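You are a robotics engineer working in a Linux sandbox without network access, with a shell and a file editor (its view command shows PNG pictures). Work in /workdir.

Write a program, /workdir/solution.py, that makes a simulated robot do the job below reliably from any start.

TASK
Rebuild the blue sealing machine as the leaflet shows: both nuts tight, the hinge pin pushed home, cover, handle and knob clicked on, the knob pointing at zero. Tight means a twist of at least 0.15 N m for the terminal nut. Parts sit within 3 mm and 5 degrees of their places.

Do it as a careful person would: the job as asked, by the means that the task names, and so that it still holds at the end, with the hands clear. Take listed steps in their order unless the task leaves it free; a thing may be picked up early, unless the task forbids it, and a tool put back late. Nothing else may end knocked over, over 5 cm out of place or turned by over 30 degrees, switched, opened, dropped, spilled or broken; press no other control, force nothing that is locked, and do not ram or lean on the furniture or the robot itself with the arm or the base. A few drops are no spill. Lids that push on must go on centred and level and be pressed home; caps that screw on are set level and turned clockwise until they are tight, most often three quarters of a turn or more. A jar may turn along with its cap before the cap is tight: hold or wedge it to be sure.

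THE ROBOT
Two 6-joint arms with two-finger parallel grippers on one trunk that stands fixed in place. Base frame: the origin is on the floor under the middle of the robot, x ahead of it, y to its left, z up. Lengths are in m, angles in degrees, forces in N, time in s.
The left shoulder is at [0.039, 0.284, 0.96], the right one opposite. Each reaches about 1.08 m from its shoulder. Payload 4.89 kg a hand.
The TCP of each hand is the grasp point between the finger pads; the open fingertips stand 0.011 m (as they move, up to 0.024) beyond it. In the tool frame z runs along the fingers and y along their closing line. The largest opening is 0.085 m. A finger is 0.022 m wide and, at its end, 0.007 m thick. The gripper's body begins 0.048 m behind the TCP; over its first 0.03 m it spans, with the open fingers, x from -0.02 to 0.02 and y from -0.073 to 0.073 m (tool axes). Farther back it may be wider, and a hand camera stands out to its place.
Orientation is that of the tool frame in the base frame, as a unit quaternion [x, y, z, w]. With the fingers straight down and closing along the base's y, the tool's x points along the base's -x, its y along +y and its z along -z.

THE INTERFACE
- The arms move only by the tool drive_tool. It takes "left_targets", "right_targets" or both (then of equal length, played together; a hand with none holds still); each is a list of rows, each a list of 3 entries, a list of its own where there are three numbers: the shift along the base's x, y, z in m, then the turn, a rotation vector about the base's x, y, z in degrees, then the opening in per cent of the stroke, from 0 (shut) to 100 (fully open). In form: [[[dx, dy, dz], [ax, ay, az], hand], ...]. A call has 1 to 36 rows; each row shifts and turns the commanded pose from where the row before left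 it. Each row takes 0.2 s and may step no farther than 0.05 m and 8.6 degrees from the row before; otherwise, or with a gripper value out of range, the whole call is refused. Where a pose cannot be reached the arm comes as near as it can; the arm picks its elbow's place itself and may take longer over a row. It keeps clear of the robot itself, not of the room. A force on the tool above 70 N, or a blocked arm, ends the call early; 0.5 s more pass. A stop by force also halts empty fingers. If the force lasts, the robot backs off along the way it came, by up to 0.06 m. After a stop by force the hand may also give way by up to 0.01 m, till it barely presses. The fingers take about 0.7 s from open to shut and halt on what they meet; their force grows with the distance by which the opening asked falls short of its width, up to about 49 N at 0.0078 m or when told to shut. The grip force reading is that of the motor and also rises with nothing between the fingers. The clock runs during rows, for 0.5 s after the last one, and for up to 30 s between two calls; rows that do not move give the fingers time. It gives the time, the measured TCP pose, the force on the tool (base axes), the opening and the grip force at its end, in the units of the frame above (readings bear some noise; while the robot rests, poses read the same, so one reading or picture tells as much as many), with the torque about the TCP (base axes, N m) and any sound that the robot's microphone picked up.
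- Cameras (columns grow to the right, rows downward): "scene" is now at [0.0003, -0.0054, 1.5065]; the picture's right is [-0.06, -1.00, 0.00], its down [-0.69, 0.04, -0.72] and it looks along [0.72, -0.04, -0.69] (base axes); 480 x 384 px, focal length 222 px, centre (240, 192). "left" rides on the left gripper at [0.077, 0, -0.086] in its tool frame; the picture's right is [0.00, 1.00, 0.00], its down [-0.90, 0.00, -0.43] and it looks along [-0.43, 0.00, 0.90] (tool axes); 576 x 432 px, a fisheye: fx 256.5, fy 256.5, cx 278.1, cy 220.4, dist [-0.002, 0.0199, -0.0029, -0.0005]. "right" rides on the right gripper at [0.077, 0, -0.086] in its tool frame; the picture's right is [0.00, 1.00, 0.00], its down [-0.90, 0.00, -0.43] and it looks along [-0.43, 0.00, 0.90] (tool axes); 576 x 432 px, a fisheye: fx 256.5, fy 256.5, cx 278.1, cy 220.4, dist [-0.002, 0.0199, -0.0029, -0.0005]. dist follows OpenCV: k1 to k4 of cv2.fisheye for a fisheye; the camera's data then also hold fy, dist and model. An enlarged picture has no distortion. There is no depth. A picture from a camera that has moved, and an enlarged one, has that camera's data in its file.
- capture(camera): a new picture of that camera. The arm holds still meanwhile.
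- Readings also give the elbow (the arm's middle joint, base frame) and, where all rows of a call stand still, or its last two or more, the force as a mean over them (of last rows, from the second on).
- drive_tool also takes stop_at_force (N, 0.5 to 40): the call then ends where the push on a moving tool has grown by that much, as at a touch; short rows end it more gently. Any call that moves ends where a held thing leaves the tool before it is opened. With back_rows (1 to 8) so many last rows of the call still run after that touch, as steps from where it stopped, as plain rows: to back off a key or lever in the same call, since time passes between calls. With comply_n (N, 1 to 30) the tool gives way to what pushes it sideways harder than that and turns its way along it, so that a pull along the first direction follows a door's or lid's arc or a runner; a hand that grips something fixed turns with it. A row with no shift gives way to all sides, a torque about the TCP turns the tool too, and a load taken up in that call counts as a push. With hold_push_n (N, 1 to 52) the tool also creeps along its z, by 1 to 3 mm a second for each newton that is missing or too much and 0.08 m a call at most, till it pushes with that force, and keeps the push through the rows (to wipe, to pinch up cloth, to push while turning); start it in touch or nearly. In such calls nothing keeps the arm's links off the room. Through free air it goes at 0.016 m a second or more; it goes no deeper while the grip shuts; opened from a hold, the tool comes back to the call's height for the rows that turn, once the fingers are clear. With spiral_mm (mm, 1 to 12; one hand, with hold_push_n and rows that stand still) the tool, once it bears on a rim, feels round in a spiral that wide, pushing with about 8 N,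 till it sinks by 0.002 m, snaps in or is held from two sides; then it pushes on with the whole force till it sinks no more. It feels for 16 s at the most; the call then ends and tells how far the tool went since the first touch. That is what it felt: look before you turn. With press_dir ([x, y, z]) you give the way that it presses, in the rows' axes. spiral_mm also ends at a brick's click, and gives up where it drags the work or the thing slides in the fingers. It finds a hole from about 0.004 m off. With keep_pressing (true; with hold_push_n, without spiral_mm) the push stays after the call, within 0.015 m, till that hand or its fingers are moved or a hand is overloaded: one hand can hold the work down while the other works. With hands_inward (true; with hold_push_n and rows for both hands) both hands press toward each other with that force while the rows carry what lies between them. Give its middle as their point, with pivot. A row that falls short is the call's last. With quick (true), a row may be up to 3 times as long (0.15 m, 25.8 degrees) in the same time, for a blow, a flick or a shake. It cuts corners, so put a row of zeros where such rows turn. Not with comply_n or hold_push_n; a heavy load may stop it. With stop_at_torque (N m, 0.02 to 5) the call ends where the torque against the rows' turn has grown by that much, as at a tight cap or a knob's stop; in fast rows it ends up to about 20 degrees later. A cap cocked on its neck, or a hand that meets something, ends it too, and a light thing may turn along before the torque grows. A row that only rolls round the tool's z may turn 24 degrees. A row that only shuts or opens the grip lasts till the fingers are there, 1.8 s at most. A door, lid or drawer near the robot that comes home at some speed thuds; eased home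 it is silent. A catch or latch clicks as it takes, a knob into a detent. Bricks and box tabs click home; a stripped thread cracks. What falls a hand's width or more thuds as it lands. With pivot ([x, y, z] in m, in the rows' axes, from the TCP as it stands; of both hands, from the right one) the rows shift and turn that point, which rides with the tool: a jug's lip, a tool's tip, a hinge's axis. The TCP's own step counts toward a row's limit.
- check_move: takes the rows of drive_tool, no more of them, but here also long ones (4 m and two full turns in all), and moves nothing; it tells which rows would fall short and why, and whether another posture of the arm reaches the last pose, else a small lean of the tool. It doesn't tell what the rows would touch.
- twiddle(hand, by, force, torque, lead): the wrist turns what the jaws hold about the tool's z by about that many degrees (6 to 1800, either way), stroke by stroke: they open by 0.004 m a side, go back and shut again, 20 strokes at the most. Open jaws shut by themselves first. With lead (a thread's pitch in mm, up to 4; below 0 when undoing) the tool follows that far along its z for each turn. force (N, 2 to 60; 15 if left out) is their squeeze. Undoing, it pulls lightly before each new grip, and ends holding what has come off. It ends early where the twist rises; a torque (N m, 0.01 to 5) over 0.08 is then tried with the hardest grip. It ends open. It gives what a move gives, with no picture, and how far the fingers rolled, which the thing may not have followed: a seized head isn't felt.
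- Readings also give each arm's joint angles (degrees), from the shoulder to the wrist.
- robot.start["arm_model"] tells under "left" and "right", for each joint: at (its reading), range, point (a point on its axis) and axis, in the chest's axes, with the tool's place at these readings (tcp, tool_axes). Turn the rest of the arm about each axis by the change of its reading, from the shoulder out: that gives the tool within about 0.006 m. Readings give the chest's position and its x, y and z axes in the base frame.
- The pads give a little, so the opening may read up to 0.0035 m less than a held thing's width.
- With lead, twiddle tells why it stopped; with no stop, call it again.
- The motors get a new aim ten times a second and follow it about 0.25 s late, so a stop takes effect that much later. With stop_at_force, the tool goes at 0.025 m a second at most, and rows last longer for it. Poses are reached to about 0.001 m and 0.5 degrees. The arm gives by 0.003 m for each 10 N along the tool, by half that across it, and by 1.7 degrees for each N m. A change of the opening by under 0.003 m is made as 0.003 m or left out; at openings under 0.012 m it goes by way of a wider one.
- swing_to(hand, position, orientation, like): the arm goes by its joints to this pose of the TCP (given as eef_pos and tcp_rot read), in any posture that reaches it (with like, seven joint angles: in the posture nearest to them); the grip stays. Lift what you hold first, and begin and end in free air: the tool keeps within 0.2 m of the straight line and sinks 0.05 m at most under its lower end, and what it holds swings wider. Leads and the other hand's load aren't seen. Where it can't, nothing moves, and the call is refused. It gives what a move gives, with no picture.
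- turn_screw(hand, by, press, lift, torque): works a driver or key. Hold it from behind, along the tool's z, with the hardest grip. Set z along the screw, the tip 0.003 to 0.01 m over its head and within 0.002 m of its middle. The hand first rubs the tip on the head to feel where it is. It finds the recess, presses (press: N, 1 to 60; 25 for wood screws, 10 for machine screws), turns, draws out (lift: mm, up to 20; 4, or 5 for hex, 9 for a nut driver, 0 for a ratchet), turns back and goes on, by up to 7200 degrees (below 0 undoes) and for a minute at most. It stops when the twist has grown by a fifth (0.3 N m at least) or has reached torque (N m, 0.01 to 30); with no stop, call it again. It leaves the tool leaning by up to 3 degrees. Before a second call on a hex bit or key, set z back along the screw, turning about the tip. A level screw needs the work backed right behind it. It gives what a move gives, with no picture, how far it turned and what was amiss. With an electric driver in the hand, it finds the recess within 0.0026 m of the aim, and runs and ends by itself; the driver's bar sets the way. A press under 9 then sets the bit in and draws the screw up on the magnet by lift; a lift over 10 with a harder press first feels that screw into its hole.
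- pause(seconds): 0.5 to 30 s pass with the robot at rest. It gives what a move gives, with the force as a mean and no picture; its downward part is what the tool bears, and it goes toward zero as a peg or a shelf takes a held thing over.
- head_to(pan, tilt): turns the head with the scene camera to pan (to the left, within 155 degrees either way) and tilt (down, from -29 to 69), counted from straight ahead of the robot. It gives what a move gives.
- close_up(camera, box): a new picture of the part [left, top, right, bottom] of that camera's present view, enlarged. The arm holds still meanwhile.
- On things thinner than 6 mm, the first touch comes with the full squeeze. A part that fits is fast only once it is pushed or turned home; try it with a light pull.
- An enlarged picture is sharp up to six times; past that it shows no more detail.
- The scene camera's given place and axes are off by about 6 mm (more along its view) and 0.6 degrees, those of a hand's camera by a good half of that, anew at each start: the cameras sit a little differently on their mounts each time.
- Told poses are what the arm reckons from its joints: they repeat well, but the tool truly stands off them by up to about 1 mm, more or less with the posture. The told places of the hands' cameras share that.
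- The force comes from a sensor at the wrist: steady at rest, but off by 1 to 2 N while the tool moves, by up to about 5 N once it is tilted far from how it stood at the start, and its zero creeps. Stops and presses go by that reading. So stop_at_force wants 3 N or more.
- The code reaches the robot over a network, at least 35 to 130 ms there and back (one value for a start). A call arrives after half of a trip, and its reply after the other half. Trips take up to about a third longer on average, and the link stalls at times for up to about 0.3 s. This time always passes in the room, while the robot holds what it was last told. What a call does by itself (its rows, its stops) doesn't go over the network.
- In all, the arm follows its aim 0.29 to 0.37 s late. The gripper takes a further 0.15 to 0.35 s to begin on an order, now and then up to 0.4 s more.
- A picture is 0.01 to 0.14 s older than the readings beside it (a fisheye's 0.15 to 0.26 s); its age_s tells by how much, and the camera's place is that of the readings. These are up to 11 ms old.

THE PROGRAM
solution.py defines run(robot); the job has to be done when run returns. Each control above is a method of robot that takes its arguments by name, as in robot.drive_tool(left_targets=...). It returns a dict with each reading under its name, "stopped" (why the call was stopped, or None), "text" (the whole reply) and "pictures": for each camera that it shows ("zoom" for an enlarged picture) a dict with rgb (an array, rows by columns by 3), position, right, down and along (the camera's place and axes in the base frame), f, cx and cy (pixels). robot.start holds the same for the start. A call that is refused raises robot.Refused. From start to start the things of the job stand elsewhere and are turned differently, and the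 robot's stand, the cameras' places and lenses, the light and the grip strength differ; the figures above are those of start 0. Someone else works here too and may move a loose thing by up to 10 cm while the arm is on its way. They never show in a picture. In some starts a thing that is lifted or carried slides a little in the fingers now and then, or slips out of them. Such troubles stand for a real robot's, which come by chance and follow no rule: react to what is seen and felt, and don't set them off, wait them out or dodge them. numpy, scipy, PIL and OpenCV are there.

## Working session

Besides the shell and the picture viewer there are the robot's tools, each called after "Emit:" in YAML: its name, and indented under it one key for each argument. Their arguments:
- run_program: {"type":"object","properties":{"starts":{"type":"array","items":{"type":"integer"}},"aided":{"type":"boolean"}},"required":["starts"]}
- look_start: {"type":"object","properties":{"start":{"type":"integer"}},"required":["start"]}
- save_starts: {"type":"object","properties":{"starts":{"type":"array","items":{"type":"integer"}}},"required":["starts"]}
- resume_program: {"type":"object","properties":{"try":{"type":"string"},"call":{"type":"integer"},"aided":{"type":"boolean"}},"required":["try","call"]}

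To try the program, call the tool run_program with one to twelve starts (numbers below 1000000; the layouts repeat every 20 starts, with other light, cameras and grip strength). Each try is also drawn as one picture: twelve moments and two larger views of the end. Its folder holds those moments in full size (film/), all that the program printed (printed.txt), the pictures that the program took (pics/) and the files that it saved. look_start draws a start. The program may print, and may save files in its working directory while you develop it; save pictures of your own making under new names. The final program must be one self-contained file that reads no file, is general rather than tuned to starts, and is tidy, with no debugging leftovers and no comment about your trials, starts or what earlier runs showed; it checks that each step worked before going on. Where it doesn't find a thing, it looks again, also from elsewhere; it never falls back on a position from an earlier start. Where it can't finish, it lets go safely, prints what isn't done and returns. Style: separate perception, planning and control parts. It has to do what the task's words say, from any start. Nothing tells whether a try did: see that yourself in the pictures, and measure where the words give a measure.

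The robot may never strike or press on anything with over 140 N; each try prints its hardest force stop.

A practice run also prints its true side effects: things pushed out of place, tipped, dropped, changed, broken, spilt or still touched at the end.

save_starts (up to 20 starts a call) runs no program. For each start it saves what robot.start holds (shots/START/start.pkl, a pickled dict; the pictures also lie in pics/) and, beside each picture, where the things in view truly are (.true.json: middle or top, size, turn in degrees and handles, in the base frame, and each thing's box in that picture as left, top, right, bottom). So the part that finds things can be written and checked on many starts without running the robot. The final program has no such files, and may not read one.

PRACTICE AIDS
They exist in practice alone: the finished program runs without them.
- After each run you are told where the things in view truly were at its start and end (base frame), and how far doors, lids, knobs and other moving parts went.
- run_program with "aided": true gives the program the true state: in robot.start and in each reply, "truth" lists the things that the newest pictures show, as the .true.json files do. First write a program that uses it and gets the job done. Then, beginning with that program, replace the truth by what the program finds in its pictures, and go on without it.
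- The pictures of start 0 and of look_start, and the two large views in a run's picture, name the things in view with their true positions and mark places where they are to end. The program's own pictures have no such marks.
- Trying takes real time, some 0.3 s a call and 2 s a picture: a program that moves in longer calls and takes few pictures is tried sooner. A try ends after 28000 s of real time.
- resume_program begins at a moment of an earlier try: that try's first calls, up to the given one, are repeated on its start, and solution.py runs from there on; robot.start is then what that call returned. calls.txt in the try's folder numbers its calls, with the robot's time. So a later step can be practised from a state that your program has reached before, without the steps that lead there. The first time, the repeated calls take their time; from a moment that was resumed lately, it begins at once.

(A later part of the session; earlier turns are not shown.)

View /tmp/m.png

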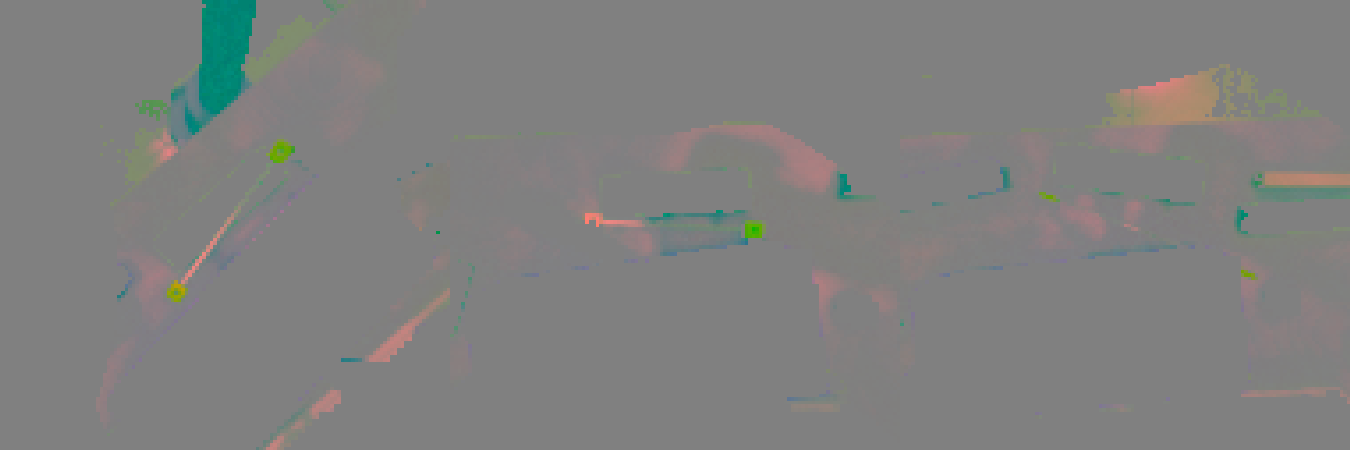

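```bash
cd /workdir && ls && wc -l src/* && cat build.sh
```

```text
build.sh
dev
lg
pics
runs
shots
sm
solution.py
src
src_ctx5
src_ctx7
src_old
start0
    91 src/a_geometry.py
   164 src/b_solids.py
   266 src/c_models.py
   215 src/d_fit.py
   288 src/e_find.py
   195 src/f_eyes.py
   460 src/g_plan.py
   207 src/h_control.py
   639 src/i_task.py
  2525 total
#!/bin/bash
cd /workdir; cat src/*.py "$@" > solution.py
```

```bash
cd /workdir && cat src/e_find.py
```

```text
# ======================================================================
# Perception: the search for things on the table
# ======================================================================

# Each paint against the bare table: the logarithms of lightness, of red to green and of blue to green.
PAINTS = {
    "blue": (-0.3, -0.48, 0.47), "white": (0.3, 0, 0), "cream": (0.25, 0.04, -0.09), "tan": (-0.38, 0.29, -0.39),
    "black": (-1.05, 0, 0), "red": (-0.45, 1.1, -0.15), "brass": (-0.35, 0.23, -0.95), "steel": (-0.1, 0, 0),
    "hole": (-0.8, 0, 0),
}
VIVID = ("blue", "tan", "red", "brass")
GREY = (4.8, 0.0, -0.05)
CHART_HEIGHT = 10 * MM
ON_TABLE = spread((15, 15, 2), (0.2, 0.2, 10))


def cells_round(centre, radius, cell):
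    steps = np.arange(-round(radius / cell), round(radius / cell) + 1) * cell
    return centre + np.stack(np.meshgrid(steps, steps, [0.0], indexing="ij"), -1)[:, :, 0]


def tints_of(rgb):
    red, green, blue = np.moveaxis(np.log(rgb + 8.0), -1, 0)
    return np.stack([(red + green + blue) / 3, red - green, blue - green], -1)


def resembles(tints, paint):
    """Which tints may be those of a paint, in light or in shade."""
    lightness, *hue = PAINTS[paint]
    if paint in VIVID:
        alongs, aside = tints[..., 1:] @ unit([PAINTS[name][1:] for name in VIVID]).T, tints[..., 1:] @ unit((hue[1], -hue[0]))
        along = alongs.max(-1)
        return (alongs.argmax(-1) == VIVID.index(paint)) & (along > 0.25) & (np.abs(aside) < 0.1 + 0.2 * along)
    low, high = (-0.3, 9) if lightness > 0 else (-9, -0.35) if lightness < -0.5 else (-9, 9)
    return (np.linalg.norm(tints[..., 1:] - hue, axis=-1) < 0.15) & (low < tints[..., 0]) & (tints[..., 0] < high)


def likeness(view, solids, at):
    """The share of a shape's picture that is in sight, shows its paints and differs from what lies round it."""
    corners, whole = corners_of(solids, 5 * MM), tints_of(view.rgb[::8, ::8]).reshape(-1, 3)
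    points = apply(at, grid(*(np.arange(low, high, 3 * MM) for low, high in zip(corners[0], corners[-1]))))
    rays, pixels = unit(points - view.eye), view.project(points)
    greys = whole[(whole[:, 0] > GREY[0] - 0.5) & (np.linalg.norm((whole - GREY)[:, 1:], axis=1) < 0.17)]
    tints = tints_of(sample(cv2.GaussianBlur(view.rgb, (0, 0), 1.2), pixels)) - np.median([*greys] + [GREY] * 50, axis=0)
    depth, index, _ = cast(placed(solids, at), view.eye, rays)
    in_sight = view.shows(pixels) & (cast(view.blinds, view.eye, rays)[0] > depth - 2 * MM)
    painted = np.any([(index == number) & resembles(tints, solid.paint) for number, solid in enumerate(solids)], axis=0)
    distinct = np.linalg.norm(tints - np.median(tints[index < 0], axis=0), axis=1) > 0.12
    return (in_sight & painted & distinct)[index >= 0].mean()


def telling(tints):
    """Tints scaled by how much they tell: light shade tells nothing, and what is brighter than the table much."""
    lightness = 2.2 * np.maximum(tints[..., :1], 0) + 1.2 * np.minimum(tints[..., :1] + 0.25, 0)
    return np.concatenate([lightness, 1.6 * tints[..., 1:]], -1).astype(np.float32)


def bare_table(tints, seen, cell):
    """The table's own tint at each cell: one hue all over, and a lightness that varies slowly."""
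    hue = np.zeros(2)
    for width in (0.25, 0.12, 0.06):
        plain = seen & (np.linalg.norm(tints[..., 1:] - hue, axis=-1) < width)
        hue = np.median(tints[plain][:, 1:], axis=0) if plain.any() else hue
    lightness, counted = tints[..., 0], plain
    for width in (0.4, 0.3, 0.5):
        total, share = (cv2.GaussianBlur((values * counted).astype(np.float32), (0, 0), 0.035 / cell)
                        for values in (lightness, 1.0))
        local = np.where(share > 1e-3, total / np.maximum(share, 1e-3), lightness)
        counted = plain & (np.abs(lightness - local) < width)
    filled = np.clip(40 * np.where(counted, lightness, local), 0, 255).round().astype(np.uint8)
    local = cv2.medianBlur(filled, 2 * int(0.035 / cell) + 1) / 40
    return np.dstack([local, np.broadcast_to(hue, local.shape + (2,))])


class Chart:
    """Pictures from one place, laid flat over the table, in tints that are nought where it is bare or hidden."""

    def __init__(self, views, centre, radius, cell=3.5 * MM):
        self.views, self.centre, self.cell, self.eye = views, centre, cell, views[0].eye
        self.cells = cells_round(centre + CHART_HEIGHT * Z, radius, cell)
        light = np.zeros(self.cells.shape, np.float32)
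        self.seen = np.zeros(light.shape[:2], bool)
        for view in views:
            pixels = view.project(self.cells)
            inside = view.shows(pixels)
            blur = max(0.3 * cell / view.pixel_size(centre), 0.5)
            light[inside] = sample(cv2.GaussianBlur(view.rgb, (0, 0), blur), pixels)[inside]
            self.seen |= inside
        self.seen &= ~self.covered(views[0].blinds, 1, 0)
        self.colours = tints_of(light) - bare_table(tints_of(light), self.seen, cell)
        self.tints = telling(self.colours) * self.seen[..., None]

    def covered(self, solids, widening=3, beyond=1.0):
        """In which cells the solids show, if they stand no farther than this beyond them."""
        sight = self.cells[::2, ::2] + self.cell / 2 * (X + Y) - self.eye
        depth = cast(solids, self.eye, unit(sight.reshape(-1, 3)))[0].reshape(sight.shape[:2])
        hit = depth < np.linalg.norm(sight, axis=-1) + beyond
        hit = np.kron(hit, np.ones((2, 2), np.uint8))[:len(self.cells), :len(self.cells)]
        return cv2.dilate(hit, np.ones((widening, widening))) > 0

    def unexplained(self, sought, known):
        """The tints that may be those of the sought solids, but not where known ones of such a paint show."""
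        kept = [resembles(self.colours, paint)
                & ~self.covered([solid for solid in known if resembles(np.array(PAINTS[solid.paint]), paint)])
                for paint in {solid.paint for solid in sought if np.median(solid.half) > 2 * MM and solid.half.min() > 0.2 * MM}]
        return self.tints * np.any(kept, axis=0)[..., None]

    def stamp(self, solids, at, middle):
        """How a shape would look in the cells round a middle, and the cells that it and a rim of table take."""
        shape = placed([solid for solid in solids if np.median(solid.half) > self.cell / 2], at)
        corners = corners_of(shape) - self.eye
        shadow = self.eye + corners * (middle[2] - self.eye[2]) / corners[:, 2:]
        cells = cells_round(middle, min(np.abs(shadow - middle).max(), 0.3) + 4 * self.cell, self.cell)
        _, index, faces = cast(shape, self.eye, unit(cells.reshape(-1, 3) - self.eye))
        tints = np.array([PAINTS[solid.paint] for solid in shape] + [(0, 0, 0)], np.float32)[index]
        tints[:, 0] -= np.where(index >= 0, 0.5 * (1 - np.abs(faces[:, 2])), 0)
        taken = cv2.dilate((index >= 0).reshape(cells.shape[:2]).astype(np.float32), np.ones((7, 7)))
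        return telling(cv2.GaussianBlur(tints.reshape(cells.shape), (0, 0), 0.6)), taken

    def shares(self, tints, solids, at):
        """For each cell, the share of a shape's tints that is found when it is shifted from its own cell to there."""
        stamp, taken = self.stamp(solids, at, self.cells[self.cell_of(at)])
        padded = cv2.copyMakeBorder(tints, *[len(stamp) // 2] * 4, cv2.BORDER_CONSTANT)
        if stamp[..., 0].sum() > 0:
            padded[..., 0] = np.maximum(padded[..., 0], 0)
        stamp[..., 0] -= taken * stamp[..., 0].sum() / taken.sum()
        squares, glare = (cv2.matchTemplate(values, taken, cv2.TM_CCORR) for values in ((padded ** 2).sum(2), padded[..., 0]))
        found, sought = squares - glare ** 2 / taken.sum(), (stamp ** 2).sum()
        common = cv2.matchTemplate(padded, stamp, cv2.TM_CCORR)
        gain = np.clip(common / sought, 1, 2)
        return 1 - (found - 2 * gain * common + gain ** 2 * sought) / np.maximum(gain ** 2 * sought, 0.7 * found)

    def cell_of(self, at):
        index = np.round((at[:2, 3] - self.cells[0, 0, :2]) / self.cell).astype(int)
        return tuple(np.clip(index, 0, len(self.cells) - 1))

    def likely_places(self, tints, solids, yaws, count):
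        """The poses at which a shape explains the tints best."""
        shares = np.array([self.shares(tints, solids, pose(self.centre) @ turn(Z, yaw)) for yaw in yaws])
        best, places = shares.max(0), []
        while len(places) < count and best.max() > 0.1:
            row, column = np.unravel_index(best.argmax(), best.shape)
            cell = self.cells[row, column]
            places.append(pose(cell - CHART_HEIGHT * Z) @ turn(Z, yaws[shares[:, row, column].argmax()]))
            near = apply(inverse(places[-1]), self.cells)[..., :2]
            best[(np.abs(near) < np.abs(corners_of(solids)[:, :2]).max(0) + 8 * MM).all(-1)] = -np.inf
        return places

    def finds(self, tints, solids, period, count):
        """Yield places where a shape may stand, each as its merit, the support of its edges and its pose.

        period is the turn after which the shape looks the same again.
        """
        size = np.abs(corners_of(solids)[:, :2]).max()
        small = size < 15 * MM
        step = 40 if small else np.degrees(2.5 * self.cell / size)
        shifts, grain = (3.5 * self.cell / MM,) * 2 + (0,), 0.6 * self.cell / MM
        for at in self.likely_places(tints, solids, [0] if small else np.arange(0, period, step), count):
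            corners = apply(at, corners_of(solids))
            sights = [(view, solids) for view in self.views if view.shows(view.project(corners)).any()]
            if sights:
                fit = max((locate(sights, at @ turn(Z, yaw), ON_TABLE, shifts, (0, 0, 0.7 * step), grain)
                           for yaw in range(0, period, step if small else 180)), key=lambda fit: fit.support)
                yield fit.support + self.shares(tints, solids, fit.at)[self.cell_of(fit.at)], fit.support, level(fit.at)

    def seek(self, solids, period, known=(), least=1.15):
        """The pose of a shape that stands among the known solids, if one has the least merit; else None."""
        best, best_merit = None, least
        for merit, support, at in self.finds(self.tints * ~self.covered(known)[..., None], solids, period, 8):
            if support > 0.45 and merit > best_merit:
                best, best_merit = at, merit
            if best_merit > 1.4:
                break
        return best

    def clutter(self, known):
        """The cells that show something dark or coloured which the known solids do not explain."""
        strange = (np.linalg.norm(self.tints[..., 1:], axis=-1) > 0.3) | (self.tints[..., 0] < -0.8)
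        strange = cv2.erode((strange & ~self.covered(known)).astype(np.uint8), np.ones((3, 3))) > 0
        return self.cells[::3, ::3][strange[::3, ::3]]


def fit_body(views, guess, solids=BODY, yaws=(0, 180)):
    """The body's pose, and so the table's height, from a rough guess."""
    sights, belief = [(view, solids) for view in views], spread((20, 20, 30), (0.2, 0.2, 5))
    rough = max((locate(sights, guess @ turn(Z, yaw), belief, (27, 27, 0), (0, 0, 6), grain=3, keep=4)
                 for yaw in yaws), key=lambda fit: fit.support)
    return locate(sights, rough.at, belief, (6, 6, 0), (0, 0, 2), grain=1.5)


def find_leaflet(views, body):
    """The leaflet's pose behind the body, as the robot sees it."""
    back = body if body[:3, 1] @ body[:3, 3] > 0 else body @ turn(Z, 180)
    sights = [(view.behind(placed(BODY, body)), LEAFLET[:1]) for view in views]
    belief = spread((100, 50, 2), (0.3, 0.2, 10))
    rough = locate(sights[:1], back @ spot(0, 110, 0), belief, (180, 60, 0), (0, 0, 18), grain=7, keep=10)
    return level(locate(sights, rough.at, belief, (60, 30, 0), (0, 0, 4), grain=4, keep=6).at)


@dataclass
class World:
    """What is known of the things: poses in the base frame, but those of fitted parts in the body's."""
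    body: np.ndarray = None
    leaflet: np.ndarray = None
    loose: dict = field(default_factory=dict)
    rests: dict = field(default_factory=dict)
    fitted: dict = field(default_factory=dict)
    fast: set = field(default_factory=set)
    clutter: np.ndarray = field(default_factory=lambda: np.zeros((0, 3)))
    trodden: list = field(default_factory=list)

    @property
    def table(self):
        return self.body[2, 3]

    def seat(self, part):
        return self.body @ self.fitted.get(part.carrier, pose()) @ part.seat

    def note_fitted(self, part):
        self.fitted[part.name] = inverse(self.body) @ self.seat(part)
        self.loose.pop(part.name, None)

    def assembly(self, but=None):
        """The body with the fitted parts, in its own frame. Only the body's edges count in a fit."""
        return BODY + [solid for name, at in self.fitted.items() if name != but
                       for solid in placed(PARTS[name].solids, at, 0.0)]

    def machine(self, but=None):
        return placed(self.assembly(but), self.body)

    def lying(self, but=None, but_rest=None):
        """The loose parts and the rests."""
        parts = [placed(PARTS[name].solids, at) for name, at in self.loose.items() if name != but]
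        rests = [placed(PARTS[name].rest, at) for name, at in self.rests.items() if name != but_rest]
        return [solid for solids in parts + rests for solid in solids]

    def on_rest(self, part):
        if part.name not in self.rests:
            return False
        distance, angle = apart(self.loose[part.name], self.rests[part.name] @ spot(0, 0, part.raised))
        return distance < 5 * MM and angle < 3

    def standing(self):
        """The tall things, which hide the table behind them."""
        return self.machine() + placed(LEAFLET, self.leaflet)

    def inland(self, point):
        """How far a point lies within the places where things were found, which are on the table for certain."""
        rim = cv2.convexHull(np.array(self.trodden)[:, :2].astype(np.float32))
        return cv2.pointPolygonTest(rim, (float(point[0]), float(point[1])), True)

    def guesses(self, part, views, centre, radius):
        """Where pictures from one place hint at a lost part: a few places on the table or the deck, the likeliest first."""
        views = [view.behind(view.blinds + placed(LEAFLET, self.leaflet)) for view in views]
        known, finds = self.machine() + self.lying(), []
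        table = Chart(views, np.r_[centre[:2], self.table], radius)
        deck = Chart(views, apply(self.body, DECK * MM * Z), 0.25)
        on_deck = BODY[0].placed(self.body).distance(deck.cells) < 2.5 * CHART_HEIGHT
        for chart, ground in ((table, ~table.covered(self.machine(), 1, 0)), (deck, on_deck)):
            tints = chart.unexplained(part.solids, known) * ground[..., None]
            chart.views = [view.behind(view.blinds + self.machine()) for view in views]
            for attitude in part.attitudes:
                finds += chart.finds(tints, placed(part.solids, part.lie(attitude)), part.period(attitude), 5)
        places = []
        for merit, _, at in sorted(finds, key=lambda find: -find[0]):
            if merit > 0.6 and self.inland(at[:3, 3]) > -0.12 and all(apart(at, place)[0] > 30 * MM for place in places):
                places.append(at)
        return places[:4]

    def find_rest(self, part, chart):
        """Seek a part's rest alone in a chart, and note where it stands."""
        at = chart.seek(part.rest, part.period(UPRIGHT), self.lying(part.name, part.name))
        if at is not None:
            self.rests[part.name] = at

    def find(self, part, chart):
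        """Seek a part in a chart, on its rest or on the bare table, and note where it lies."""
        period = 360 if part.rest is PIN_REST else 360 // len(part.alike)
        raised = spot(0, 0, part.raised)
        at = chart.seek(part.rest + placed(part.solids, raised), period, self.lying(part.name, part.name))
        if at is not None:
            self.loose[part.name] = at @ raised
            self.trodden.append(at[:3, 3])
            if part.rest:
                self.rests[part.name] = at
        return at is not None
```

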